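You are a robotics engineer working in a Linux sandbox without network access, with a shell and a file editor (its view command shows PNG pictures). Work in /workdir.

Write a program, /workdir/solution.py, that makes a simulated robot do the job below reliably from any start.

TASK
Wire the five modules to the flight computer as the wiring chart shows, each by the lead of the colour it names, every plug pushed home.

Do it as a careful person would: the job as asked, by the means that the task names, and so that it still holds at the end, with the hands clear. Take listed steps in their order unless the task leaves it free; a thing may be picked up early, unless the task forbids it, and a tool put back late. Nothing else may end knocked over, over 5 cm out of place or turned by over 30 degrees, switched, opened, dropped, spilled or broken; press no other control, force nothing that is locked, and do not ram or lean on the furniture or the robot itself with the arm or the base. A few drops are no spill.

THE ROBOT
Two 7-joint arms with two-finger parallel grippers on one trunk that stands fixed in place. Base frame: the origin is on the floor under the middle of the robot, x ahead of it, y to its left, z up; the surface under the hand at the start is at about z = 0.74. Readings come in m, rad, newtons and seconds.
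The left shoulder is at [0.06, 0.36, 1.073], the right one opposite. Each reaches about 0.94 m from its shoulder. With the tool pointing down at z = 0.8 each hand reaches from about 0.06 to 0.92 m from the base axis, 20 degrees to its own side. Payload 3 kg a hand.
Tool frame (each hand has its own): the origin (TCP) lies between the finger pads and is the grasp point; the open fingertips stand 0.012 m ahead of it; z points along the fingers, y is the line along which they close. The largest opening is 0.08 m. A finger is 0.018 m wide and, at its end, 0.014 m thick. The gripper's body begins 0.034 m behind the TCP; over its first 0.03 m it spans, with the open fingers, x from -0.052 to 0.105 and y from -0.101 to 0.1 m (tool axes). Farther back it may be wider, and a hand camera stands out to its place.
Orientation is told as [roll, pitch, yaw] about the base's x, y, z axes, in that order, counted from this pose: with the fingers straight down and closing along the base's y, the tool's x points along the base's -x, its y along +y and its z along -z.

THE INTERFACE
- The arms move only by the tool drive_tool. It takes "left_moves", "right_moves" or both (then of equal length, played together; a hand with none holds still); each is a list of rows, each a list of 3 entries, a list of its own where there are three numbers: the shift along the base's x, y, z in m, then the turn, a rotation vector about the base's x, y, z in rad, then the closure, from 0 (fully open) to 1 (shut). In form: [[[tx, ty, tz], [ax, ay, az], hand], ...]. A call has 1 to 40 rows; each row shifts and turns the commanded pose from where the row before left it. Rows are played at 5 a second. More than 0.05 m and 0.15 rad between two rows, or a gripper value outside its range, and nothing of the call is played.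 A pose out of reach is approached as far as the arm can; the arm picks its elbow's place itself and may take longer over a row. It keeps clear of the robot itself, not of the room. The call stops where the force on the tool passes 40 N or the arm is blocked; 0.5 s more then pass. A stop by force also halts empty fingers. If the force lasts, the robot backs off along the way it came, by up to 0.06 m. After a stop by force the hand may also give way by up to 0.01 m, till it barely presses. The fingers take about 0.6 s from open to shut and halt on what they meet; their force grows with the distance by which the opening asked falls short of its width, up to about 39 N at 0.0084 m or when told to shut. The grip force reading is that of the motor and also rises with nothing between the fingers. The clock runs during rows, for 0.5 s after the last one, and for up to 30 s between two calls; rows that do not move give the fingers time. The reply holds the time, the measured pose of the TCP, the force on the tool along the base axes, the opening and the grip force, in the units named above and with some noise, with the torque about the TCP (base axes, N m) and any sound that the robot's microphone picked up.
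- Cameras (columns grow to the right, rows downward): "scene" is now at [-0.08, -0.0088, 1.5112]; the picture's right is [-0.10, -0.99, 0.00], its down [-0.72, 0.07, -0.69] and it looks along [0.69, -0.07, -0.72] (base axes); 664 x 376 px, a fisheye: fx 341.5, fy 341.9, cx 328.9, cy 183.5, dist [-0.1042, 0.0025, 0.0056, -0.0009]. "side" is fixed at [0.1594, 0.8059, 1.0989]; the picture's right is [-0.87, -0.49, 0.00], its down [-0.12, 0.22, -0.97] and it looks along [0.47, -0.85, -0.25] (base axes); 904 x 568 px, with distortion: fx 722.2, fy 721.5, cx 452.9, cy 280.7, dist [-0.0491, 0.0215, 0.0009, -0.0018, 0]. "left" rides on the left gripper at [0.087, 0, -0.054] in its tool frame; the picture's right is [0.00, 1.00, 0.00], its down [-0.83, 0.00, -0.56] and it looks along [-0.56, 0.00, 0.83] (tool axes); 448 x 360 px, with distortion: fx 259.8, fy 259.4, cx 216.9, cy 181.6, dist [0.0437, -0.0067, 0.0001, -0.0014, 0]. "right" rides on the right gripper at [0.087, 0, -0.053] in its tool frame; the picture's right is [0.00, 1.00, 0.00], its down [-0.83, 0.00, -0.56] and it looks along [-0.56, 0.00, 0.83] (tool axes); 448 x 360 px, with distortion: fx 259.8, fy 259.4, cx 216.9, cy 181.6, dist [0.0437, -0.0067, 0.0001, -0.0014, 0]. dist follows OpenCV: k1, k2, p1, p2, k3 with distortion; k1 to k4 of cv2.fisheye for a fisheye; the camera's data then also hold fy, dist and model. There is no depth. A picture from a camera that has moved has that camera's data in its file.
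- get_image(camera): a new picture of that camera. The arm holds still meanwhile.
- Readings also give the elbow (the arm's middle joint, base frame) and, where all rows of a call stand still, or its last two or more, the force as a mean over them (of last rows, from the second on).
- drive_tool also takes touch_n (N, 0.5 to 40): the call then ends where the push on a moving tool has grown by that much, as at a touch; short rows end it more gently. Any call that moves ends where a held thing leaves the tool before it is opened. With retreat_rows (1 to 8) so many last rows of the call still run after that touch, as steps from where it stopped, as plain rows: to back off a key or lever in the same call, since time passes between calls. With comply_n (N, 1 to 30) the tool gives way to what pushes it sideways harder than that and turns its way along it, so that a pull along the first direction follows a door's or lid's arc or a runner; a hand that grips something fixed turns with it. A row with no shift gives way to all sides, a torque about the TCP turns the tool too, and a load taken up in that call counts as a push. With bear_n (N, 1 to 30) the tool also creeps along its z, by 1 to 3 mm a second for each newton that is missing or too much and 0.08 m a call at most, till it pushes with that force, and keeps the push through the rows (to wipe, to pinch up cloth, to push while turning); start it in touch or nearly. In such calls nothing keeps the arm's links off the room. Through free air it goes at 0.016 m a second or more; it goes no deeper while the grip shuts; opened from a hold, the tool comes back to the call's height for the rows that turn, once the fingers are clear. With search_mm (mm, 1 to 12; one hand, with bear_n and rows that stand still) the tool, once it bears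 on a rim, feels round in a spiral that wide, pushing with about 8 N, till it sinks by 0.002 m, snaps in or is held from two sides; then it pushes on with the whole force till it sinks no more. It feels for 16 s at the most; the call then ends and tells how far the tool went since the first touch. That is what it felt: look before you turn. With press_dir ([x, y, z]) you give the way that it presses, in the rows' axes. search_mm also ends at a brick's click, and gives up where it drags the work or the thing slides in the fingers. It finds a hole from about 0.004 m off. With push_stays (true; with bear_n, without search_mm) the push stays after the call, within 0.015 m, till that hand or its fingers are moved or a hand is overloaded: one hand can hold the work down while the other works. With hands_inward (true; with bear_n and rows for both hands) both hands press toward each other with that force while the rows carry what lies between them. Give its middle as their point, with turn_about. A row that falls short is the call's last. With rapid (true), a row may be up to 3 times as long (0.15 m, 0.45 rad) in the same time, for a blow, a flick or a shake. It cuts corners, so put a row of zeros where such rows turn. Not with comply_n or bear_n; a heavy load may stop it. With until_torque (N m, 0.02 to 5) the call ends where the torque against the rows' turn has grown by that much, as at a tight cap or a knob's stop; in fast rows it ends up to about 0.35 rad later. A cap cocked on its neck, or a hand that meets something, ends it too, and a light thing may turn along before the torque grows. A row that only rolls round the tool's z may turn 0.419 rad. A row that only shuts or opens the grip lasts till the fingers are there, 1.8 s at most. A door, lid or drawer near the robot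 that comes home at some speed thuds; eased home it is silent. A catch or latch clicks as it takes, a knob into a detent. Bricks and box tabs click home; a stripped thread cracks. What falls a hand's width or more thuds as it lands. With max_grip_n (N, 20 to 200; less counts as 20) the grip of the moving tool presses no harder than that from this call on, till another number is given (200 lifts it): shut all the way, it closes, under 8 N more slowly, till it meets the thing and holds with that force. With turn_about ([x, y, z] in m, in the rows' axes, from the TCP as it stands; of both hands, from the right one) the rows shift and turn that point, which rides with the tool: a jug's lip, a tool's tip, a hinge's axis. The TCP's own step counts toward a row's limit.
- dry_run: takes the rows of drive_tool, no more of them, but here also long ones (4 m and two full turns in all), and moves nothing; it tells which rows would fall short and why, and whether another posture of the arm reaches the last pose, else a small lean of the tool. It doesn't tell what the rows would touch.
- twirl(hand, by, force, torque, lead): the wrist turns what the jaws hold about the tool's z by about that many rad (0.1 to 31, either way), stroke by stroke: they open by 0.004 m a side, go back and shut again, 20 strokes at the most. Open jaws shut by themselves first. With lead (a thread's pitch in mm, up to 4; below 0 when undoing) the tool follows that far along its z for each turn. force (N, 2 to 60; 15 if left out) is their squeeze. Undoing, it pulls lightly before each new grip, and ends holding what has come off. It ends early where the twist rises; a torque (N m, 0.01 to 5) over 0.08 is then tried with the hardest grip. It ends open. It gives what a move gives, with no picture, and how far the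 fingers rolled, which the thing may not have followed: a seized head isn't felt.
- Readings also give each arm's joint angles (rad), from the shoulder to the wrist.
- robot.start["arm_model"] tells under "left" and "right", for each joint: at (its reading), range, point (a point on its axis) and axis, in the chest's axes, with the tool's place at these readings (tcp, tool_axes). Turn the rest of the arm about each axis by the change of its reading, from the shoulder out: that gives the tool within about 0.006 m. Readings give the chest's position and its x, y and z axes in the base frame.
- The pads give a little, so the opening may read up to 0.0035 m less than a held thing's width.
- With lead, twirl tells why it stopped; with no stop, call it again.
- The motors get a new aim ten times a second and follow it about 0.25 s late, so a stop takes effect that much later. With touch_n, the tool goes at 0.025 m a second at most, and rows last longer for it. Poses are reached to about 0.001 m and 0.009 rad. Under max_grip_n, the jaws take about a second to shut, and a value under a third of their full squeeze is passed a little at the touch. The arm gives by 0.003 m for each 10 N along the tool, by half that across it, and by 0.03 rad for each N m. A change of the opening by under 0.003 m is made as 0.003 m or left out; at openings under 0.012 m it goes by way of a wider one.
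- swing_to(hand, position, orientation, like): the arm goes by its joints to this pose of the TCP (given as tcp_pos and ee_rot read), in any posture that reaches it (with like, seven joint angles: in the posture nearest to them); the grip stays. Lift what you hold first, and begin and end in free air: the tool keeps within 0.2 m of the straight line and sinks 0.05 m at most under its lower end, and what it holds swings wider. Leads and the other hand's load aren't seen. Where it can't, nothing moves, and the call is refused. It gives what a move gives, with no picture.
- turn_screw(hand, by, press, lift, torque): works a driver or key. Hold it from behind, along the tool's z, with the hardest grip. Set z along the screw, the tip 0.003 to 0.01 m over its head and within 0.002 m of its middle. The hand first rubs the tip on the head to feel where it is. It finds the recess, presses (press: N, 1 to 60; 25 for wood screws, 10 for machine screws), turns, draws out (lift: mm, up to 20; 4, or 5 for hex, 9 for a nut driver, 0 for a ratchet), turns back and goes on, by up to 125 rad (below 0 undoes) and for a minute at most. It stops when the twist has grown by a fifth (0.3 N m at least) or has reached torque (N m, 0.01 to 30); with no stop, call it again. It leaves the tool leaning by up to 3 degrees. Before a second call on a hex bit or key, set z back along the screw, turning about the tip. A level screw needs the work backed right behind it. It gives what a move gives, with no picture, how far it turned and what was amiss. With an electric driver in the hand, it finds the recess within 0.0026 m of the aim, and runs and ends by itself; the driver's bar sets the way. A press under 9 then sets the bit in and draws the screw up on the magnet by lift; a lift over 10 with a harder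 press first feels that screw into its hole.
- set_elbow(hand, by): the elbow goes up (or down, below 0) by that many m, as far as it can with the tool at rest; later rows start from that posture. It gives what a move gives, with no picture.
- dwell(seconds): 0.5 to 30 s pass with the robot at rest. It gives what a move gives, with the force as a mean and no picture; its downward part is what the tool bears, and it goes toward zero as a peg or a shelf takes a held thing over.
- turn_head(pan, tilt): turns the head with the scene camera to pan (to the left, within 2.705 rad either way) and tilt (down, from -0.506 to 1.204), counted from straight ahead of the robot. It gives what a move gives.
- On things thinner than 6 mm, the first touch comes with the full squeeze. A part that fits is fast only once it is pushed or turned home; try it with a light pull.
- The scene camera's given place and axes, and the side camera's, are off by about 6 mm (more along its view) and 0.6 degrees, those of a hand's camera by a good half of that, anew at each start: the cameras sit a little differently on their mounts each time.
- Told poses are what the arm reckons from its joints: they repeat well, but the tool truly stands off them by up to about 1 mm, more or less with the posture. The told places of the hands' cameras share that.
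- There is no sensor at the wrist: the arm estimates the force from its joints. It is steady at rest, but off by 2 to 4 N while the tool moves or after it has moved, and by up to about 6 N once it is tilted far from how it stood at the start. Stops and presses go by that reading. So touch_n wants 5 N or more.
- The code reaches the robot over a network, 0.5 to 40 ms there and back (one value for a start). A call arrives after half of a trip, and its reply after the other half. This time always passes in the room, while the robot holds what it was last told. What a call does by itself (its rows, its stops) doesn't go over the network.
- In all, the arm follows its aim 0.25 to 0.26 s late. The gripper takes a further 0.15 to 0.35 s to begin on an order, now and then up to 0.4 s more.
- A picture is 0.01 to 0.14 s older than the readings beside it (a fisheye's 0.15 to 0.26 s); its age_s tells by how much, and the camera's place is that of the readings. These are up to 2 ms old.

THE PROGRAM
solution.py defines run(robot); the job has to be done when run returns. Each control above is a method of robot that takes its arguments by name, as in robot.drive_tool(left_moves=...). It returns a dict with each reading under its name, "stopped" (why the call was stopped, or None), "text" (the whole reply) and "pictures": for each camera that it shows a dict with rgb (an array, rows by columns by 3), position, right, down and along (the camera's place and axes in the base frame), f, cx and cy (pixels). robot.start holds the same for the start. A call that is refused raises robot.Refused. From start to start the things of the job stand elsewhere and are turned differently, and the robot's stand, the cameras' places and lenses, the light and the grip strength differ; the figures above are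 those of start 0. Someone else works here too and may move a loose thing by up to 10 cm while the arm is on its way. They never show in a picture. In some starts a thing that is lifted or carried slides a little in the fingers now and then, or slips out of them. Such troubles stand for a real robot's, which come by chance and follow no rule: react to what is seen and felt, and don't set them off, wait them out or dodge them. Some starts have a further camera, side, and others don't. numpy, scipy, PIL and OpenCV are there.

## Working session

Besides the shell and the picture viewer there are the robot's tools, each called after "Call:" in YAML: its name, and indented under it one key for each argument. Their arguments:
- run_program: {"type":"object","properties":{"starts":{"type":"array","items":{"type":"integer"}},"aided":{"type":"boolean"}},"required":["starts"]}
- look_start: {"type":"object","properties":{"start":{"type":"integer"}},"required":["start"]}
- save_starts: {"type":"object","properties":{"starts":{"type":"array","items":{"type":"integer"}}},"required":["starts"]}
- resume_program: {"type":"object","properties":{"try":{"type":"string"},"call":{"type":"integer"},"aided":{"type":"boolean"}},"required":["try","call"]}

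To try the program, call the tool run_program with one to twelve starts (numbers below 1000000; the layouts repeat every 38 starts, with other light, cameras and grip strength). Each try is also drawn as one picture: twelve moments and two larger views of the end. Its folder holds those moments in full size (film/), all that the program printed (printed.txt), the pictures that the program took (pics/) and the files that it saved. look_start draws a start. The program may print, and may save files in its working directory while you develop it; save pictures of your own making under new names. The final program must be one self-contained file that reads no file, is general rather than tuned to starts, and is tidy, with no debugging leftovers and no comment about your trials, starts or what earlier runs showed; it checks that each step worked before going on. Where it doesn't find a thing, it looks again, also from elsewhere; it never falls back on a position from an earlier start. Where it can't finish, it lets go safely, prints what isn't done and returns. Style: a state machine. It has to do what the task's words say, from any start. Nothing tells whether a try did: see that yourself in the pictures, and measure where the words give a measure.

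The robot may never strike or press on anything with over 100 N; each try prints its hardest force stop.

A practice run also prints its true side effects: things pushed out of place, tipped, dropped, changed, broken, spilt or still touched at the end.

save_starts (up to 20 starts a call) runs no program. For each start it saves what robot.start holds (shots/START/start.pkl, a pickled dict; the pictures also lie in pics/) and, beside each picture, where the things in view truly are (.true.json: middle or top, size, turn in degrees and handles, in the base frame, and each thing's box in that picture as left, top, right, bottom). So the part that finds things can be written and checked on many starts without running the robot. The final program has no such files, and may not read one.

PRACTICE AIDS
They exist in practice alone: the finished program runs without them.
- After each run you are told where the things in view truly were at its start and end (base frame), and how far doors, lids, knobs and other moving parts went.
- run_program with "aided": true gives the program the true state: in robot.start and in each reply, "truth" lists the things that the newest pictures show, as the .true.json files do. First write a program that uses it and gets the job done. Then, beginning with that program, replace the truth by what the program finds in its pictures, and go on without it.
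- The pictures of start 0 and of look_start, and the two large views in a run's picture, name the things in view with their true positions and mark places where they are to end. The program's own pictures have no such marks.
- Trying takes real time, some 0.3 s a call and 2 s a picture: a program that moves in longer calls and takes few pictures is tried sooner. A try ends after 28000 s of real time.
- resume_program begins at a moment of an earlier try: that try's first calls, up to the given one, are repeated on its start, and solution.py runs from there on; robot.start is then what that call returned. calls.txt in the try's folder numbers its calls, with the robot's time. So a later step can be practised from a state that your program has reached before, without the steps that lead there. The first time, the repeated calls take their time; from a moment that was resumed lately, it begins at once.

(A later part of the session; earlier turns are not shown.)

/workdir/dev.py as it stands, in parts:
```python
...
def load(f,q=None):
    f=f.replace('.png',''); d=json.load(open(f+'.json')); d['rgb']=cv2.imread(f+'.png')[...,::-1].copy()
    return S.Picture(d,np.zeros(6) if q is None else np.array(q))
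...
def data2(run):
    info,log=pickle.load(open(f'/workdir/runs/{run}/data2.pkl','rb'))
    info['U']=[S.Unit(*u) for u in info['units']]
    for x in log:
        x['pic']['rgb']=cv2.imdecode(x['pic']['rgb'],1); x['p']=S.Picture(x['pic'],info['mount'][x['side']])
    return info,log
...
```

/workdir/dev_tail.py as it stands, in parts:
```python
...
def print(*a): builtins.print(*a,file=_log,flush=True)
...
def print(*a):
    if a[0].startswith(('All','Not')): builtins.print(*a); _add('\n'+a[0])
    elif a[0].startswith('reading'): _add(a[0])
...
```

```bash
cd /workdir && sed -n 1,400p src/e_job.py
```

```text
# ---------------------------------------------------------------- the job

CALIBRATION_VIEWS = (
    ((-0.09, 0, 0.09), (0, -0.35, 0.6)), ((-0.09, 0, 0.09), (0.4, -0.35, 0)),
    ((-0.09, 0, 0.09), (0, -0.35, -0.6)), ((-0.09, 0, 0.09), (-0.4, -0.35, 0)),
    ((-0.075, -0.04, 0.056), (0, -0.35, 0)), ((-0.075, 0.04, 0.056), (0, -0.35, 0)),
    ((-0.05, 0, 0.126), (0, -0.1, 0)),
)
MOST_ERRANDS = 80
MOST_CHECKS = 20
MOST_TROUBLES = 60
PUSH = 27
DANGLE_LENGTH = 0.13
LANDINGS = (1.5, -1.5, -1.5, 1.5)
LANES = (0.235, 0.1)  # how far before the units the outermost and the innermost lead are laid
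LANE_END = 0.62  # how far to the side of the computer's middle a lead is drawn, if the table allows
MOST_OVERSHOOT = 0.17  # how far past its socket a plug may lie; pushed back farther, its lead kinks
LOOP_DEPTH = 0.2  # how far a lead hangs out from the units once both its plugs are in


@dataclass(eq=False)
class Socket:
    """A socket, with its place as each hand that has seen it reckons it, and how its plug fares."""
    colour: str
    on_module: bool
    side: int  # 1 if the lead's module stands left of the computer, -1 if right
    places: dict
    astray: bool = False  # whether the lead has yet to be drawn to its side by this plug
    filled: bool = False
    tries: int = 0
    plug_place: np.ndarray = field(default_factory=lambda: np.zeros(3))
    misses: int = 0  # tries since the plug last moved
    failed_grips: list = field(default_factory=list)
    doubts: int = 0  # signs that the plug does not lie flat
    laid_out: bool = False  # whether the plug was put down with its lead trailing
    dangles: int = 0
    pushes: int = 0  # times that the seated plug was pushed again

    @property
    def name(self):
        return "its module" if self.on_module else "the computer"

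    @property
    def place(self):
        return np.mean(list(self.places.values()), 0)


class Job:
    """The state machine: each state is a method that returns the next one."""

    def __init__(self, robot):
        self.robot = robot
        self.hands = [Hand(robot, "left"), Hand(robot, "right")]
        self.hand = self.hands[0]
        self.units, self.sockets, self.loose, self.decoys = [], [], [], []
        self.table = self.plug = self.socket = self.grip = self.clutter = None
        self.way_out = None  # the state that gets rid of a held plug
        self.parking = False
        self.errands = self.surveys = self.checks = self.troubles = 0

    def run(self):
        state = self.survey
        while state and self.troubles < MOST_TROUBLES + 3:
            try:
                state = state()
            except (Trouble, self.robot.Refused) as trouble:
                print(f"{state.__name__}: {trouble}")
                self.troubles += 1
                state = self.recover
        undone = [f"the {socket.colour} lead is not plugged into {socket.name}"
                  for socket in self.sockets if not socket.filled]
        if not self.sockets:
            undone = ["the sockets or the chart could not be made out, so nothing is wired"]
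        print("Not done: " + "; ".join(undone) if undone else "All five modules are wired.")

    # -------- helpers

    @property
    def face(self):
        return self.units[0].face[0]

    def away(self, plug):
        """How far a plug lies before the units."""
        return self.face - plug.centre[0]

    def partner(self, socket):
        """The socket for the other end of the lead."""
        return next(other for other in self.sockets if other.colour == socket.colour and other is not socket)

    def hinders(self, points, socket):
        """Whether plugs at these points would get under the lead that goes into a socket."""
        away, y = self.face - points[..., 0], points[..., 1]
        low, high = sorted((socket.place[1], self.partner(socket).place[1]))
        in_loop = self.partner(socket).filled & (away < LOOP_DEPTH) & (low - 0.03 < y) & (y < high + 0.03)
        return in_loop | (away < 0.115) & (abs(y - socket.place[1]) < 0.06)

    def strains(self, point):
        """Whether the chosen plug, moved to a point, would pull at the seated other end of its lead."""
        anchor, reach = self.anchor()
        return self.partner(self.socket).filled and np.linalg.norm((point - anchor)[:2]) > reach + 0.025

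    def rest_pose(self, hand):
        if not self.units:
            return vec(0.38, 0.45 * hand.sign, 1.0), vec(0, 0, 0)
        return self.units[0].face + vec(-0.15, 0.42 * hand.sign, 0.232), vec(0, 0.25, 0)

    def rest(self, hand):
        position, angles = self.rest_pose(hand)
        if np.linalg.norm(hand.position - position) > 0.01:
            hand.travel(position, angles, slack=0.06)
        hand.unwind()

    def use(self, hand):
        """Makes a hand the working one; the other keeps out of its way."""
        self.hand = hand
        self.rest(self.hands[hand is self.hands[0]])

    def hands_for(self, socket):
        """The hands that can push a plug into a socket."""
        hands = [hand for hand in self.hands if hand.side in socket.places]
        return ([hand for hand in hands if hand.reaches(socket.place + vec(-0.012, 0, HIGH_GRIP))]
                or [max(hands, key=lambda hand: hand.sign * socket.place[1])])

    # -------- states: finding the sockets and reading the chart

    def survey(self):
        self.surveys += 1
        self.use(self.hands[0])
        x, y = ((0.5, 0), (0.44, 0.1), (0.54, -0.1))[self.surveys % 3 - 1]
        middle = find_port_row(self.hand.look_from(vec(x, y, 0.9), (0, -0.45, 0)))
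        ports, readings, sightings = [{} for _ in range(PORT_COUNT)], [], []
        for hand in self.hands:
            self.use(hand)
            chart = hand.look_from(middle + vec(-0.1, -0.03, 0.255), (0, -0.68, 0))
            pictures = [hand.look_from(middle + shift, angles) for shift, angles in CALIBRATION_VIEWS]
            middle, yaw = calibrate(hand, pictures, middle)
            for port, place in zip(ports, port_places(middle, yaw)):
                port[hand.side] = place
            readings.append((chart, [read_label(pictures[-1], port[hand.side]) for port in ports]))
            for aside in (0.22, 0.35, 0.48):
                spot = middle + vec(0, aside * hand.sign, 0)
                picture = hand.look_from(spot + vec(-0.085, 0, 0.07), (0, -0.35, 0))
                sightings += [(score, place, hand) for score, place in find_sockets(picture, spot, 0.09, 0.002)]
        modules, module_labels = self.visit_modules(sightings)
        wiring = read_chart(readings, middle, module_labels)
        self.units = [Unit(middle, 0.226, 0.076)]
        for colour, (module, port) in wiring.items():
            (place,) = modules[module].values()
            side = 1 if place[1] > middle[1] else -1
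            self.sockets += [Socket(colour, False, side, ports[port]),
                             Socket(colour, True, side, modules[module], astray=True)]
            self.units.append(Unit(place, 0.058, 0.066))
        self.sockets.sort(key=lambda socket: socket.place[1])
        return self.look_over

    def visit_modules(self, sightings):
        """Looks closely at the five clearest sockets beside the computer; gives places and labels."""
        chosen = []
        for _, place, hand in sorted(sightings, key=lambda sighting: -sighting[0]):
            if all(abs(place[1] - other[1]) > 0.058 for other, _ in chosen):
                chosen.append((place, hand))
        if len(chosen) < MODULE_COUNT:
            raise Trouble("not all modules are in view")
        places, labels = [], []
        for place, hand in sorted(chosen[:MODULE_COUNT], key=lambda item: item[0][1]):
            self.use(hand)
            found = find_sockets(hand.look_from(place + vec(-0.065, 0, 0.056), (0, -0.35, 0)),
                                 place, 0.004, 0.003)
            if not found:
                raise Trouble("a module's socket is not clear to see")
            places.append({hand.side: found[0][1]})
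            labels.append(read_label(hand.look_from(place + vec(-0.05, 0, 0.126), (0, -0.1, 0)), place))
        return places, labels

    # -------- states: choosing a plug

    def look_over(self):
        """Maps the table and chooses the plug to deal with next."""
        popped = any("pop" in sound for hand in self.hands for sound in hand.heard)
        if popped or self.errands >= MOST_ERRANDS or all(socket.filled for socket in self.sockets):
            return self.check_all
        self.errands += 1
        self.rest(self.hand)
        self.use(self.hand)
        pictures = [hand.look() for hand in self.hands]
        position, angles = self.rest_pose(self.hand)
        pictures.append(self.hand.look_from(position - vec(0, 0.42 * self.hand.sign, 0), angles))
        self.table = TableMap([Sight(picture, self.units) for picture in pictures], self.units)
        errands = [errand for colour in LEADS for errand in self.errands_for(colour)]
        if not errands:
            return self.check_all
        self.loose = [plug for plug, _ in errands if plug.score > 0.5]
        (self.plug, self.socket), self.parking = self.choose(errands)
        self.socket.tries += 1
        return self.inspect

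    def errands_for(self, colour):
        """Pairs the loose plugs of a lead with its empty sockets, left with left."""
        sockets = [socket for socket in self.sockets if socket.colour == colour]
        empty = [socket for socket in sockets if not socket.filled]
        known = [socket.place for socket in sockets if socket.filled]
        known += [decoy.centre for decoy in self.decoys if decoy.colour == colour]
        plugs = [plug for plug in self.table.plugs(colour) if plug.score > 0.2 and all(
            np.linalg.norm(plug.centre[:2] - place[:2]) > 0.035 for place in known)][:len(empty)]
        plugs = [plug for plug in plugs if plug.score > 0.5] or plugs[:1]
        if len(plugs) == 1 and len(empty) == 2:
            return [(plugs[0], empty[int(plugs[0].heading > 0)])]
        return list(zip(sorted(plugs, key=lambda plug: plug.centre[1]), empty))

    def choose(self, errands):
        """The next errand (plug, socket), and whether the plug is only to be laid aside.

        Each lead is first drawn out to its module's side, so that the leads part and are from then
        on only pulled. Then one side is wired after the other: the computer, nearest plug first,
        and the modules, from the middle outward. No lead is laid over a loose plug: taking that
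        one would pull the lead out again.
        """
        def waits(socket):
            return socket.on_module and any(other is self.partner(socket) for _, other in errands)

        def order(errand):
            plug, socket = errand
            last = socket.tries // 8 + (plug.score <= 0.5)
            if socket.astray:
                return False, last, 0, socket.side, -self.away(plug)
            resumed = socket is self.socket and not self.parking
            place = 1 + socket.side * socket.place[1] if socket.on_module else self.away(plug)
            return waits(socket), last, 2 - resumed, -socket.side, place

        def blockers(errand):
            return [other for other in errands if other is not errand and other[1].tries < 16
                    and self.hinders(other[0].centre, errand[1])]

        for plug, socket in errands:
            if not socket.on_module:
                overshoots = socket.side * (socket.place[1] - plug.centre[1]) > MOST_OVERSHOOT
                self.partner(socket).astray |= overshoots and self.partner(socket).tries < 6
        errand = min(errands, key=order)
        if errand[1].astray:
            return errand, True
        errand = min(blockers(errand), key=order, default=errand)
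        return errand, waits(errand[1]) or bool(blockers(errand))

    def inspect(self):
        """Looks at the plug from three sides and decides how to take it."""
        plug, socket = self.plug, self.socket
        self.use(max(self.hands, key=lambda hand: (
            hand.reaches(plug.centre + vec(0, 0, HIGH_GRIP)),
            hand.reaches(plug.centre + vec(0, 0, HIGH_GRIP), plug.angles) and hand in self.hands_for(socket),
            hand.sign * (plug.centre[1] + socket.place[1]))))
        hand, over = self.hand, np.r_[plug.centre[:2], CRUISE_HEIGHT]
        yaws = hand.sign * np.linspace(-2, min(2, 1.85 + hand.sign * hand.bearing(over)), 3)
        sights = [Sight(hand.look_from(over, (0, 0, yaw)), self.units)
                  for yaw in sorted(yaws, reverse=bool(plug.heading < 0))]
        others = [other for other in self.loose if other is not plug
                  and np.linalg.norm(other.centre - plug.centre) < 0.06]
        self.plug = plug = fit_plug(sights, plug, socket.doubts)
        if plug.score < 0.4:
            self.decoys.append(plug)
            raise Trouble(f"the {plug.colour} plug is not where it seemed to be")
        others = [fit_plug(sights, other) for other in others]
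        others += [Plug(other.colour, other.place - vec(BODY_LENGTH / 2, 0, 0), np.zeros(3))
                   for other in self.sockets if other.filled and self.away(plug) < 0.09]
        self.clutter = np.vstack([find_clutter(sights, plug)] + [other.top() for other in others])
        socket.misses += 1
        if np.linalg.norm(plug.centre - socket.plug_place) > 0.005:
            socket.plug_place, socket.misses, socket.failed_grips = plug.centre, 0, []
        return self.decide

    def decide(self):
        """Takes the plug if the fingers fit round it; what has left it unmoved is not repeated."""
        plug, socket, misses = self.plug, self.socket, self.socket.misses
        if np.linalg.norm(plug.point(BODY_LENGTH / 2) - socket.place) < 0.009 and socket.pushes < 4:
            return self.push_again
        if not any(possible_grips(plug, self.units, self.hand)):
            return self.drag if misses % 2 else self.rake
        if plug.on_side and socket.laid_out and not self.parking:
            self.grip = self.cable_grip()
            if self.grip:
                return self.dangle
        self.grip = plan_grip(plug, self.units, self.hand, self.clutter, socket.failed_grips)
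        if self.grip is None or self.grip.snag > (50 if misses % 2 else 8) or misses % 4 == 3:
            return self.drag
        socket.failed_grips.append(self.grip.along)
        return self.pick_up

    # -------- states: making a plug free to take

    def rake(self):
        """Draws a plug away from the units with the closed fingertips behind it."""
        hand, plug = self.hand, self.plug
        edge = max(plug.point(along, across)[0] for along in (-0.014, 0.004)
                   for across in (-plug.section[0] / 2, plug.section[0] / 2))
        position, angles = vec(edge + 0.008, plug.point(-0.008)[1], TABLE + 0.0205), vec(0, -0.3, 0)
        if not keeps_clear(self.units, position, angles, 0.0, 0.001):
            return self.drag
        hand.travel(position + vec(0, 0, 0.03), angles, 0.0)
        if not hand.move(position, step=0.005, touch_n=6):
            raise Trouble("the fingers do not get in behind the plug")
        hand.shift(min(self.away(plug) - 0.072, -0.025), 0, 0, step=0.005, touch_n=10)
        hand.shift(0.005, 0, 0.04)
        return self.look_over

    def drag(self):
        """Presses lightly on a plug's top and slides it off the units or out of the clutter."""
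        hand, plug = self.hand, self.plug
        way = vec(-1, 0, 0)
        if self.away(plug) > 0.07:
            way = turn((0, 0, plug.heading + (0, np.pi, 1, -1)[self.socket.tries % 4]))[:, 0]
            way *= -1 if self.strains(plug.centre + 0.045 * way) else 1
            way[0] = min(way[0], 0) if self.away(plug) < 0.15 else max(way[0], 0)
        spot = plug.point(-0.003) - 0.005 * way + vec(0, 0, plug.section[1] / 2 + FINGER_REACH)
        spot[0] = min(spot[0], self.face - 0.012)
        pitch = 0 if keeps_clear(self.units, spot, (0, 0, 0), 0.0) else -0.3
        hand.travel(spot + vec(0, 0, 0.02), (0, pitch, 0), 0.0)
        if hand.shift(0, 0, -0.026, step=0.002, touch_n=5):
            raise Trouble("the fingers miss the plug")
        hand.move(hand.position + 0.045 * way, step=0.003, bear_n=6, press_dir=[0, 0, -1])
        hand.shift(0, 0, 0.04)
        return self.look_over

    def cable_grip(self):
        """A grip on the plug's cable, a hand's length behind it and clear of other leads, or None."""
        hand, plug, table = self.hand, self.plug, self.table
        points = table.points[cv2.blur(table.layers[plug.colour], (3, 3)) > 0.4]
        off = abs(np.linalg.norm(points - plug.centre, axis=1) - DANGLE_LENGTH)
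        merit = (np.minimum(table.room(plug.colour, points), 0.03) - 0.2 * off - (off > 0.04)
                 + 0.02 * table.at(points, table.layers[plug.colour]) - (points[:, 0] > self.face - 0.06))
        for point in points[np.argsort(-merit)][:np.sum(merit > 0):5]:
            position, (x, y, _) = np.r_[point[:2], TABLE + FINGER_REACH + 0.0012], plug.centre - point
            angles = vec(0, 0, np.arctan2(y, x))
            if hand.reaches(position, angles) and keeps_clear(self.units, position, angles, 0.022):
                return Grip(position, angles, 0.022, np.zeros(3))
        return None

    def dangle(self):
        """Lets a plug that lay on its side hang by its cable, so that it turns back, and lays it down."""
        hand, grip = self.hand, self.grip
        self.socket.laid_out, self.socket.doubts = False, 0
        self.take(grip, least=0.0012)
        lift = turn(grip.angles) @ vec(0.02, 0, np.linalg.norm(self.plug.centre - grip.position) + 0.02)
        if hand.move(grip.position + lift, step=0.005, touch_n=7):
            hand.follow([], settle=10)
        way = turn((0, 0, grip.angles[2] + LANDINGS[self.socket.dangles % len(LANDINGS)]))[:, 0]
        self.socket.dangles += 1
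        high, low = hand.position, np.r_[hand.position[:2], grip.position[2] + 0.006]
        hand.follow([(low + (high - low) * np.cos(arc) - 0.07 * np.sin(arc) ** 2 * way, None)
                     for arc in np.linspace(0.3, np.pi / 2, 6)], step=0.005, touch_n=10)
        self.let_go(0.025)
        return self.look_over

    # -------- states: moving a plug

    def take(self, grip, least=0.003):
        """Brings the fingers down round the plug and shuts them."""
        hand = self.hand
        hand.travel(grip.position + turn(grip.angles) @ vec(0, 0, 0.03), grip.angles, grip.opening)
        if not hand.move(grip.position, step=0.005, touch_n=8):
            raise Trouble("the fingers meet something beside the plug")
        hand.move(grip.position, grip.angles)
        hand.grip(0.0)
        if hand.opening < least:
            raise Trouble("the fingers shut on nothing")

    def pick_up(self):
        """Takes the plug and slides it out from under any cable that crosses it."""
        hand, plug, grip = self.hand, self.plug, self.grip
        self.take(grip)
        self.way_out = self.put_down
        along, aside, up = ((self.clutter - plug.centre) @ turn((0, *plug.angles[1:]))).T
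        over = along[(abs(aside) < 0.004) & (up > 0.003) & (along < 0.028)]
        if len(over) > 4:
            ahead = over.mean() < grip.along and not self.strains(plug.point(0.04))
            way = (plug.point(0.04) - plug.centre) * (1 if ahead else -1)
            hand.shift(way[0] if self.away(plug) > 0.15 else min(way[0], 0), way[1], 0.002,
                       step=0.005, touch_n=10)
        excess = hand.opening - plug.kind.width
        self.socket.doubts += int(grip.square and excess < -0.0014)
        sound = grip.square and grip.snag < 4 and -0.0014 <= excess < 0.001
        if sound and not self.parking and hand in self.hands_for(self.socket):
            return self.bring_near
        return self.put_down

    def carry(self, position, angles):
        """Takes the held plug gently over the other leads to a place above the table."""
        hand = self.hand
        first, last = np.r_[hand.position[:2], CARRY_HEIGHT], np.r_[position[:2], CARRY_HEIGHT]
        poses = [(first, None), ((first + last) / 2, angles), (last, None)]
        if not hand.follow(poses, step=0.005, touch_n=10) or hand.opening < 0.003:
            raise Trouble("the plug was held back or slipped out")

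    def bring_near(self):
        """Carries the plug to a place before its socket and checks its colour."""
        hand = self.hand
        self.carry(self.socket.places[hand.side] - vec(0.085, 0, 0), (0, 0, 0))
        axes = turn(hand.angles)
        seen = colour_at(Sight(hand.look(), []), hand.position + axes @ self.grip.offset, axes)
        if (seen or "white") != self.plug.colour:
```

```bash
cd /workdir && sed -n 400,600p src/e_job.py; cat dev_tail.py; cat sub.py; cat lg.sh
```

```text
        if (seen or "white") != self.plug.colour:
            raise Trouble(f"the plug in the fingers is not {self.plug.colour}")
        return self.push_home

    def push_home(self):
        """Sets the nose into the socket, feeling for it if need be, and pushes till it snaps."""
        hand, nose = self.hand, self.plug.kind.nose[0]
        home = self.socket.places[hand.side] + vec(-BODY_LENGTH / 2, 0, 0.001) - self.grip.offset
        before = home - vec(nose + 0.006, 0, 0)
        poses = [(before + vec(0, 0, 0.02), (0, 0, 0)), (before, None)]
        if not hand.follow(poses, step=0.005, touch_n=10):
            raise Trouble("something is in the way before the socket")
        hand.move(before, (0, 0, 0))
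        sounds = len(hand.heard)

        def snapped():
            return any("snap" in sound for sound in hand.heard[sounds:])

        def entered():
            return hand.position[0] - home[0] + nose

        hand.move(home + vec(0.01, 0, 0), step=0.002, touch_n=10)
        for _ in range(2):
            if not snapped() and -0.002 < entered() < 0.003:
                hand.follow([], settle=5, bear_n=14, search_mm=4, press_dir=[1, 0, 0])
            if entered() > 0.002 and hand.opening > 0.003:
                hand.shift(0.008 if snapped() else 0.012, 0, 0, step=0.002, touch_n=PUSH)
            if snapped():
                self.socket.filled, self.socket.pushes = True, 0
                self.partner(self.socket).astray = False
                self.let_go(back=0.004)
                return self.look_over
        self.socket.doubts += int(entered() < 0.002)
        hand.move(before - vec(0.02, 0, 0), step=0.005, touch_n=30)
        raise Trouble(f"the {self.plug.colour} plug did not go home")

    def let_go(self, gap=0.007, back=0.0):
        """Opens the fingers a little and draws them back and up."""
        hand, self.way_out = self.hand, None
        hand.grip(min(hand.opening + gap, FULL_OPENING))
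        hand.follow([(hand.position + turn(hand.angles) @ vec(-back, 0, up), None) for up in (0, 0.035)],
                    step=0.01)

    def anchor(self):
        """Where the held plug's lead comes from, and how far it reaches when laid out without slack."""
        partner = self.partner(self.socket)
        if partner.filled:
            return partner.place - vec(0.06, 0, 0), LEAD_LENGTH - 0.12
        ends = [plug.centre for plug in self.loose if plug.colour == self.plug.colour
                and np.linalg.norm(plug.centre - self.plug.centre) > 0.02]
        return (ends + [self.plug.point(0.04 - LEAD_LENGTH)])[0], LEAD_LENGTH - 0.04

    def lane_cost(self, points):
        """Favours the far end of the table on the plug's side; its lanes are filled from the front."""
        side = self.socket.side
        drawn = [not socket.astray for socket in self.sockets if socket.on_module and socket.side == side]
        lane = np.linspace(*LANES, len(drawn))[sum(drawn)]
        return abs(points - self.units[0].face - vec(-lane, side * LANE_END, 0)) @ (1, 0.4, 0)

    def regrip_cost(self, points):
        """Favours places near the plug's socket, with its lead drawn out, where it can be taken squarely."""
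        socket, (anchor, reach) = self.socket, self.anchor()
        away, y, partner = self.face - points[:, 0], points[:, 1], self.partner(socket)
        beyond = np.linalg.norm(points[:, :2] - anchor[:2], axis=1) - reach
        cost = abs(away - 0.14) + (away < 0.125) + 0.3 * abs(y - socket.place[1])
        cost += 1.5 * np.maximum(-beyond, partner.filled * beyond) + partner.filled * (beyond > 0.025)
        cost += (y - anchor[1]) * (socket.place[1] - partner.place[1]) < 0
        if self.plug.on_side:
            behind = points + DANGLE_LENGTH * (anchor - points) / (beyond + reach)[:, None]
            cost -= 8 * np.minimum(self.table.room(socket.colour, behind), 0.028)
        for other in self.sockets:
            if not other.filled and other is not socket and self.parking:
                cost += 0.5 * self.hinders(points + vec(0.015, 0, 0), other)
        return cost

    def free_spot(self):
        """The best free place of the table for the held plug."""
        socket, table = self.socket, self.table
        points = table.points[::4, ::4].reshape(-1, 3)
        cost = self.lane_cost(points) if socket.astray else self.regrip_cost(points)
        cost += (table.at(points, table.rim) < 0.045) - 6 * np.minimum(table.room(socket.colour, points), 0.028)
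        for plug in self.loose:
            if np.linalg.norm(plug.centre - self.plug.centre) > 0.012:
                cost += 0.3 * (np.linalg.norm(points - plug.centre, axis=1) < 0.055)
        return next(point for point in points[np.argsort(cost)] if self.hand.reaches(point + vec(0.025, 0, 0))
                    and any(hand.reaches(point + vec(0.025, 0, 0)) for hand in self.hands_for(socket)))

    def put_down(self):
        """Takes the held plug to a free place, its lead trailing: a lead that is pushed rears up."""
        self.way_out = self.set_down
        spot, grip = self.free_spot(), self.grip
        x, y, _ = spot - self.anchor()[0]
        swing = wrap(np.clip(np.arctan2(y, x), -1.6, 1.6) - self.plug.heading)
        for share in np.linspace(1, 0, 8):
            angles = vec(0, grip.tilt, grip.angles[2] + share * swing)
            if self.hand.reaches(spot - turn(angles) @ grip.offset, angles):
                break
        self.carry(spot - turn(angles) @ grip.offset, angles)
        self.socket.laid_out, self.socket.astray = True, False
        return self.set_down

    def set_down(self):
        """Lowers the held plug to the table and lets go."""
        hand, self.way_out = self.hand, None
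        height = TABLE + self.plug.section[1] / 2 - (turn(hand.angles) @ self.grip.offset)[2]
        for _ in range(2):
            if hand.move(np.r_[hand.position[:2], height], step=0.005, touch_n=7):
                break
        self.let_go()
        return self.look_over

    # -------- states: troubles, checks and the end

    def recover(self):
        """After any trouble: lays down what is held, lifts the hand and looks again."""
        if self.way_out and self.hand.opening > 0.003:
            return self.way_out
        self.let_go()
        if self.troubles >= MOST_TROUBLES or (not self.sockets and self.surveys > 5):
            return self.finish
        return self.look_over if self.sockets else self.survey

    def check_all(self):
        """Looks at every socket; a plug that stands off or askew is pushed again, a missing one sought."""
        self.checks += 1
        self.decoys, faults = [], []
        for hand in self.hands:
            hand.heard = []
        for socket in self.sockets:
            self.use(max(self.hands_for(socket), key=lambda hand: hand.sign * socket.place[1]))
            hand, place = self.hand, socket.places[self.hand.side]
            side = hand.sign * (1 if self.checks % 2 else -1)
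            picture = hand.look_from(vec(place[0] - 0.03, place[1] + 0.05 * side, CRUISE_HEIGHT + 0.01),
                                     (0, 0, side * np.pi / 2))
            plug, gap = fit_seated_plug(Sight(picture, []), socket.colour, place)
            fault = max(gap / 0.0018, abs(plug.heading) / 0.17) / (1.4 if socket.pushes else 1)
            socket.filled = fault < 1 and plug.score > (0.3 if socket.pushes else 0.4)
            if plug.score > 0.3 and gap < plug.kind.nose[0] and not socket.filled:
                faults.append((fault, plug, socket))
        if self.checks >= MOST_CHECKS or all(socket.filled for socket in self.sockets):
            return self.finish
        if not faults:
            return self.look_over if self.errands < MOST_ERRANDS else self.finish
        _, self.plug, self.socket = max(faults, key=lambda fault: fault[0])
        return self.push_again

    def push_again(self):
        """Takes a plug that sits in its socket but is not home and pushes it; failing that, draws it out."""
        plug, socket, offset = self.plug, self.socket, vec(0, 0, -HIGH_GRIP)
        self.use(max(self.hands_for(socket), key=lambda hand: hand.sign * socket.place[1]))
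        hand, socket.pushes = self.hand, socket.pushes + 1
        in_line = np.r_[plug.centre[0], socket.places[hand.side][1:]] - offset
        self.grip = Grip(in_line, np.zeros(3), 0.034, offset)
        if abs(plug.heading) > 0.3 or socket.pushes % 2 == 0:
            self.grip = Grip(plug.centre - offset, vec(0, 0, plug.heading), plug.kind.width + 0.006, offset)
        self.take(self.grip)
        hand.move(in_line, (0, 0, 0), step=0.002, touch_n=15)
        if socket.pushes > 2:
            socket.pushes, self.parking = 0, False
            hand.shift(-0.03, 0, 0, step=0.005, touch_n=30)
            return self.put_down
        hand.shift(0.012, 0, 0, step=0.002, touch_n=PUSH)
        self.let_go(back=0.004)
        return self.check_all

    def finish(self):
        for hand in self.hands:
            self.rest(hand)


def run(robot):
    Job(robot).run()


import pickle, builtins, traceback, time
_t0=time.time()
_log=open('log.txt','w')
def print(*a): builtins.print(*a,file=_log,flush=True)
def _add(x): _log.write(x); _log.flush()
def _mm(v): return '('+' '.join(f'{x*1e3:.1f}' for x in v)+')'
def _dg(v): return '('+' '.join(f'{np.degrees(x):.0f}' for x in v)+')'
class Spy:
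    def __init__(s,robot): s.r=robot; s.start=robot.start; s.Refused=robot.Refused; s.log=[]; s.tag=''; s.truth=None; s.n=0; s.t=0; s.job=None
    def __getattr__(s,n): return getattr(s.r,n)
    def swing_to(s,**k): s.n+=1; _add(' ~'); return s.r.swing_to(**k)
    def drive_tool(s,**k):
        o=s.r.drive_tool(**k); s.n+=1; s.t=o['time_s']; j=s.job
        h=' '.join(l[7:] for l in o['text'].splitlines() if l.startswith('heard'))
        side='left' if 'left_moves' in k else 'right'; st=(o['stopped'] or '').split('): ')[-1]
        st='T' if 'changed by as much' in st else 'sank' if 'sank' in st else st[:22]
        p=np.array(o[side+'_tcp_pos'])
        if 'bear_n' in k: st='S'+st
        if h or st:
            if s.tag=='push_home': x=_mm(p-(j.socket.places[side]+vec(-BODY_LENGTH/2,0,0.001)-j.grip.offset))
            else: x=f'z{(p[2]-TABLE)*1e3:.1f}'
            _add(f" <{st}{' '+h if h else ''}{x}>")
        return o
    def get_image(s,camera):
        o=s.r.get_image(camera=camera); s.n+=1; s.truth=o.get('truth')
        h=s.job.hands[camera=='right']; d=dict(o['pictures'][camera]); d['rgb']=cv2.imencode('.jpg',d['rgb'],[1,97,cv2.IMWRITE_JPEG_SAMPLING_FACTOR,cv2.IMWRITE_JPEG_SAMPLING_FACTOR_444])[1]
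        s.log.append(dict(n=s.n,tag=s.tag,side=camera,pic=d,truth=s.truth,pos=h.position,ang=h.angles,op=h.opening,plug=s.job.plug and dict(colour=s.job.plug.colour,centre=s.job.plug.centre,angles=s.job.plug.angles),offset=s.job.grip and s.job.grip.offset)); return o
def _true(robot,colour,c):
    T=[t for t in robot.truth or [] if t['name']==colour+' plug']
    return min(T,key=lambda t:np.linalg.norm(t['centre']-c)) if T else None
_fsp=fit_seated_plug
def fit_seated_plug(sight,colour,place):
    p,g=_fsp(sight,colour,place); _add(f' {colour[0]}'+('-' if p.score<.25 else '+' if p.score>.42 and g<.0015 and abs(p.heading)<.14 else f'{g*1e3:.1f}/{p.score:.2f}/{np.degrees(p.heading):.0f}')); return p,g
def _wrap(name):
    f=getattr(Job,name)
    def g(j):
        r=j.robot; r.tag=name; n=r.n; nxt=None; r.count[name]=r.count.get(name,0)+1
        if name in 'rake drag dangle put_down push_again'.split(): _add(' | '+name.upper())
        if name in('check_all',): _add(f'\nc{n} CHECK')
        try: nxt=f(j); return nxt
        except (Trouble,r.Refused) as e: _add(f' !!{str(e)[4:34]}'); raise
        finally:
            h=j.hand; p=j.plug
            if name=='survey' and j.units: _add('survey '+_mm(j.units[0].face))
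            if name=='look_over' and nxt==j.inspect: _add(f"\nc{n} {p.colour} {j.socket.name[4].upper()}{' OUT' if j.socket.astray else ' PARK'*j.parking} D{j.away(p)*1e3:.0f} y{(p.centre[1]-j.units[0].face[1])*1e3:.0f}"+(f" sc{p.score:.2f}" if p.score<.62 else ''))
            if name=='inspect':
                _add(f" {h.side[0]}{_dg(p.angles)}"+(f" sc{p.score:.2f}" if p.score<.62 else '')); t=_true(r,p.colour,p.centre)
                if t:
                    top=(t['foot_top_z'][1]-TABLE-p.kind.height)*1e3; e=p.centre-t['centre']
                    _add((f" top{top:.0f}" if top>1.5 else '')+(' err'+_mm(e) if np.linalg.norm(e)>.0032 else ''))
            if name=='decide' and nxt==j.pick_up:
                g=j.grip; _add(' | g'+'D'*(g.depth<.01)+(f" lean{np.degrees(g.angles[0]):.0f}" if g.angles[0] else '')+(' tilt' if g.tilt else '')+(' back' if abs(wrap(g.angles[2]-p.heading))>1 else '')+(f" al{g.along*1e3:.0f}" if g.along!=-.0015 else '')+(f" snag{g.snag:.0f}" if g.snag>.5 else ''))
            if name=='decide' and nxt==j.drag and j.away(p)>.07: _add(f" snag{j.grip and round(j.grip.snag)}")
            if name=='pick_up' and abs(h.opening-p.kind.width+.0008)>.0005: _add(f" op{(h.opening-p.kind.width)*1e3:.1f}")
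            if name=='bring_near' and nxt:
                t=_true(r,p.colour,h.position)
                if t:
                    e=turn(h.angles).T@(t['centre']-h.position)-j.grip.offset
                    if np.linalg.norm(e[1:])>.0013 or abs(t['tilt']-90)>3: _add(f" held{_mm(e)}t{t['tilt']-90}")
    g.__name__=name; setattr(Job,name,g)
for _n in 'survey look_over inspect decide rake drag dangle pick_up bring_near push_home put_down set_down recover check_all push_again'.split(): _wrap(_n)
def print(*a):
    if a[0].startswith(('All','Not')): builtins.print(*a); _add('\n'+a[0])
    elif a[0].startswith('reading'): _add(a[0])
def run(robot):
    robot=Spy(robot); robot.count={}; j=robot.job=Job(robot)
    try: j.run()
    except Exception: builtins.print(traceback.format_exc()[-600:])
    finally:
        builtins.print('t',round(robot.t),{k:v for k,v in robot.count.items() if k in 'look_over rake drag dangle push_home put_down recover check_all'.split()})
        pickle.dump((dict(units=[(u.face,u.width,u.depth) for u in j.units],mount={h.side:h.mount for h in j.hands},sockets=[(s.colour,s.places) for s in j.sockets]),robot.log),open('data2.pkl','wb'))
def sub(f,a,b):
    f={'a':'src/a_base.py','b':'src/b_survey.py','c':'src/c_plugs.py','d':'src/d_grip.py','e':'src/e_job.py'}.get(f,f)
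    s=open(f).read(); assert s.count(a)==1,(f,s.count(a),a); open(f,'w').write(s.replace(a,b))
#!/bin/bash
# lg.sh RUN [from to]
sed -E 's/<(T|S[a-z]*)\([^)]*\)>//g; s/< ?(T|Ssank)? ?snap\([^)]*\)>/SNAP/g; s/<Tz[0-9.]*>//g; s/ ~//g; s/ +/ /g' /workdir/runs/$1/log.txt | awk -v a=${2:-0} -v b=${3:-9999} '{n=substr($1,2)+0} n>=a&&n<=b' | cut -c1-${4:-140}
```

```bash
cd /workdir && ls runs | tail -15; cat hist.py
```

```text
044_start30
045_start30
046_start30
047_start38
047_start39
047_start40
047_start41
047_start42
047_start44
047_start45
047_start70
047_start71
047_start72
047_start73
047_start74
import sys
from dev import *
run=sys.argv[1]; lo,hi=int(sys.argv[2]),int(sys.argv[3]); y0,y1=(int(sys.argv[4]),int(sys.argv[5])) if len(sys.argv)>4 else (550,-550)
f=float(sys.argv[6]) if len(sys.argv)>6 else .6
info,log=data2(run); L=[x for x in log if x['tag']=='look_over']; I=[]
for i in range(0,len(L)-2,3):
    if lo<=L[i]['n']<=hi:
        t=topview(info,L[i:i+3])[:,550-y0:550-y1].copy(); t=cv2.resize(t,None,fx=f,fy=f,interpolation=cv2.INTER_AREA); cv2.putText(t,str(L[i]['n']),(3,t.shape[0]-6),0,.5,(0,0,0),2); I.append(t)
N=max(1,1350//I[0].shape[1])
while len(I)%N: I.append(I[0]*0)
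cv2.imwrite('/tmp/a.png',np.vstack([np.hstack(I[i:i+N]) for i in range(0,len(I),N)]))
```

```bash
cd /workdir && ./lg.sh 047_start40 560 760 200; ls runs/047_start40 runs/047_start40/film; python3 - <<'E'
import pickle
info,log=pickle.load(open('runs/047_start40/data2.pkl','rb'))
print([(x['n'],x['tag'],x['side']) for x in log if 620<x['n']<700])
E
```

```text
c580 red C D159 y71 l(0 15 92) top5 | gD held(1.4 -0.1 -1.8)t7 SNAP
c607 green M D236 y311 l(0 -4 95) | gD SNAP
c632 white C D137 y-83 sc0.58 l(-64 -3 -119) top17 | DANGLE
c653 white C D36 y80 !!white plug is not where it see l(74 -5 -121) sc0.20 top14 err(28.5 -40.0 10.9)
c668 white C D89 y112 l(-5 31 -166) top20 | gD SNAP
c694 white M D129 y103 l(0 12 153) top8 | gD back al-20 | PUT_DOWN < popz75.2>
c716 CHECK r- b- y- r+ g+ b+ w- y+ g+ w-
c743 yellow M D133 y-277 r(-1 -3 -79) | gD SNAP
runs/047_start40:
calls.txt
data2.pkl
film
film.png
log.txt
pics
printed.txt
solution.py

runs/047_start40/film:
00_0s.png
01_45s.png
02_91s.png
03_159s.png
04_262s.png
05_420s.png
06_583s.png
07_764s.png
08_956s.png
09_1182s.png
10_1459s.png
11_1791s.png
[(626, 'bring_near', 'left'), (635, 'look_over', 'left'), (636, 'look_over', 'right'), (638, 'look_over', 'left'), (640, 'inspect', 'left'), (642, 'inspect', 'left'), (644, 'inspect', 'left'), (657, 'look_over', 'left'), (658, 'look_over', 'right'), (660, 'look_over', 'left'), (662, 'inspect', 'left'), (664, 'inspect', 'left'), (666, 'inspect', 'left'), (671, 'look_over', 'left'), (672, 'look_over', 'right'), (674, 'look_over', 'left'), (676, 'inspect', 'left'), (678, 'inspect', 'left'), (680, 'inspect', 'left'), (687, 'bring_near', 'left'), (698, 'look_over', 'left'), (699, 'look_over', 'right')]
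```

```bash
cd /workdir && python3 - <<'E'
import pickle,cv2,numpy as np
info,log=pickle.load(open('runs/047_start40/data2.pkl','rb'))
I=[]
for x in log:
    if x['n'] in (640,642,644,657,660,662):
        im=cv2.imdecode(x['pic']['rgb'],1)[...,::-1].copy(); cv2.putText(im,str(x['n']),(5,20),0,.7,(0,0,255),2); I.append(im)
cv2.imwrite('/tmp/a.png',np.vstack([np.hstack(I[:3]),np.hstack(I[3:])]))
E
sed -n 645,657p runs/047_start40/calls.txt | cut -c1-200
```

```text
645 1237.9 s drive_tool
646 1239.6 s drive_tool
647 1240.3 s drive_tool
648 1241.8 s drive_tool
649 1248.5 s drive_tool
650 1251.1 s drive_tool
651 1258.8 s drive_tool
652 1260.3 s drive_tool
653 1261.8 s drive_tool
654 1262.7 s drive_tool
655 1266.7 s drive_tool
656 1267.6 s swing_to
657 1267.6 s get_image
```

View /tmp/a.png

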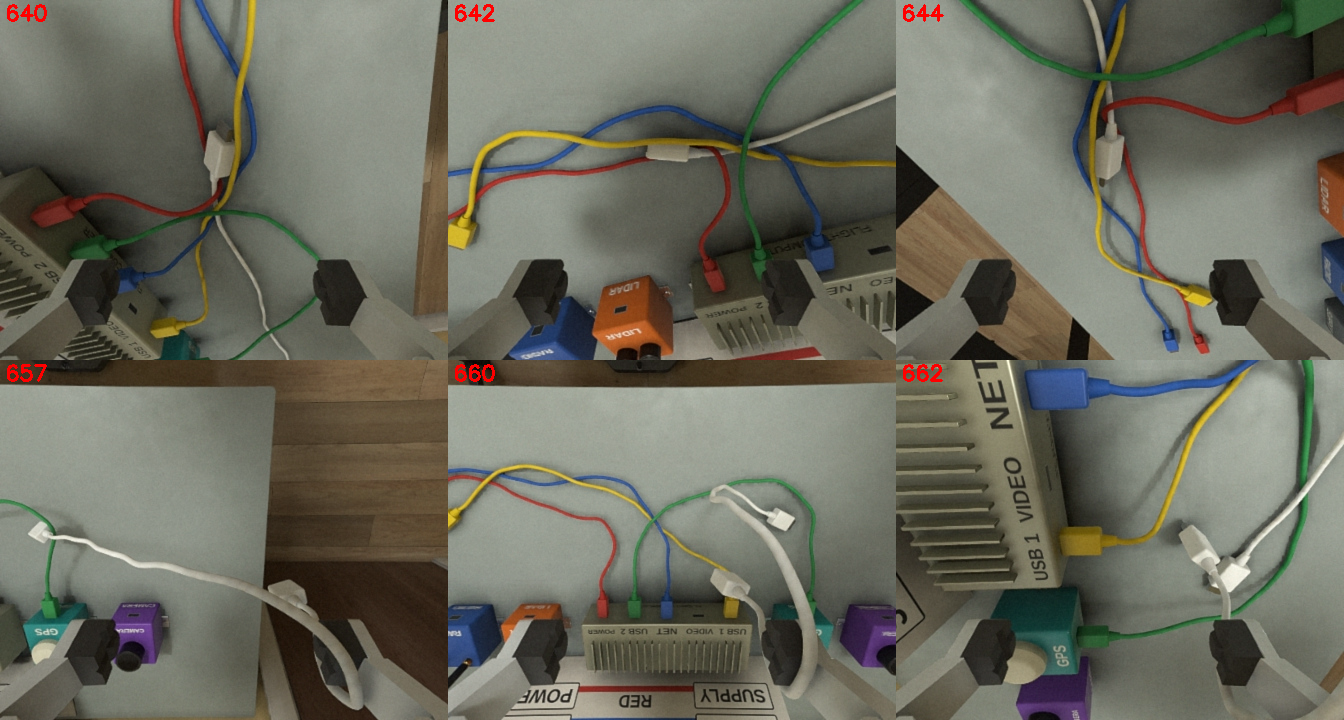

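```bash
cd /workdir && grep -o -h '<[^>]*>' runs/047_*/log.txt runs/043_*/log.txt | sed -E 's/\([^)]*\)//; s/z[0-9.]+>/>/; s/[0-9]+\.?[0-9]*/N/g' | sort | uniq -c | sort -rn | head -20; grep -n -i 'force' runs/047_*/log.txt runs/043_*/log.txt | cut -c1-220 | head -20
```

```text
    543 <T>
    172 < snap>
     57 <Ssank>
     42 <Ssank snap>
     30 <T snap>
     21 <S>
     11 <the force on the tool >
      6 <the held thing left th>
      5 <Sthe force on the tool >
      3 < pop>
      1 <S pop>
runs/047_start39/log.txt:21:c501 yellow C D139 y113 l(0 5 83) top2 snag0 | DRAG <Tz24.2> <Sthe force on the tool z24.4>
runs/047_start39/log.txt:24:c559 yellow C D139 y113 l(-0 5 84) top2 snagNone | DRAG <Tz24.6> <Sthe force on the tool z24.7> <the force on the tool z24.6>
runs/047_start40/log.txt:12:c301 white C D182 y-83 l(0 16 -103) top9 snag0 | DRAG <Tz26.0> <Sthe force on the tool z25.9> ~
runs/047_start40/log.txt:15:c361 white C D178 y-83 l(0 16 -103) top9 snagNone | DRAG <Tz25.7> <Sthe force on the tool z40.2> <the force on the tool z25.7> ~
runs/047_start42/log.txt:9:c235 green C D141 y-47 r(2 -1 -78) | gD <the force on the tool z14.1> held(3.8 -0.9 1.4)t3 <T(-12.3 -0.2 -2.9)> !!green plug did not go home | PUT_DOWN <Tz16.7>
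runs/047_start44/log.txt:17:c413 red C D144 y-147 r(-3 1 65) snag18 | DRAG <Tz25.1> <Sthe force on the tool z25.1>
runs/043_start22/log.txt:11:c283 blue C D139 y5 l(90 0 93) sc0.58 | DANGLE <the force on the tool z25.0>
runs/043_start25/log.txt:15:c363 green M D225 y340 l(0 -4 97) | gD held(0.6 -0.7 -0.5)t-4 <T(-8.4 0.3 1.1)> <Ssank(-3.5 -0.8 1.8)> < snap(0.8 -0.7 0.9)> <the force on the tool (7.3 -1.5 10.4)>
runs/043_start25/log.txt:19:c460 yellow C D154 y-101 l(-4 -0 87) sc0.56 snag11 | DRAG <Tz24.5> <the force on the tool z24.4>
runs/043_start25/log.txt:24:c560 yellow M D153 y-322 r(11 -1 -90) snag19 | DRAG <Tz24.1> <the force on the tool z24.4>
runs/043_start27/log.txt:18:c459 blue M PARK D163 y-147 r(14 -0 -96) sc0.56 snag22 | DRAG <Tz27.5> <the force on the tool z27.6>
runs/043_start30/log.txt:18:c456 yellow M D169 y-313 r(-8 -2 -95) snag13 | DRAG <Tz24.2> <the force on the tool z24.2>
runs/043_start30/log.txt:19:c472 yellow M D159 y-310 r(3 -2 -90) snag15 | DRAG <Tz24.3> <the force on the tool z24.2>
runs/043_start30/log.txt:29:c672 yellow M D163 y-264 r(-2 -3 -85) | g snag1 <T(-6.6 -0.6 -0.5)> <S(-3.7 -0.4 3.8)> <the force on the tool (7.4 -0.3 11.8)> !!yellow plug did not go home | PUT_DOWN <Tz25.6> <Tz25.6>
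```

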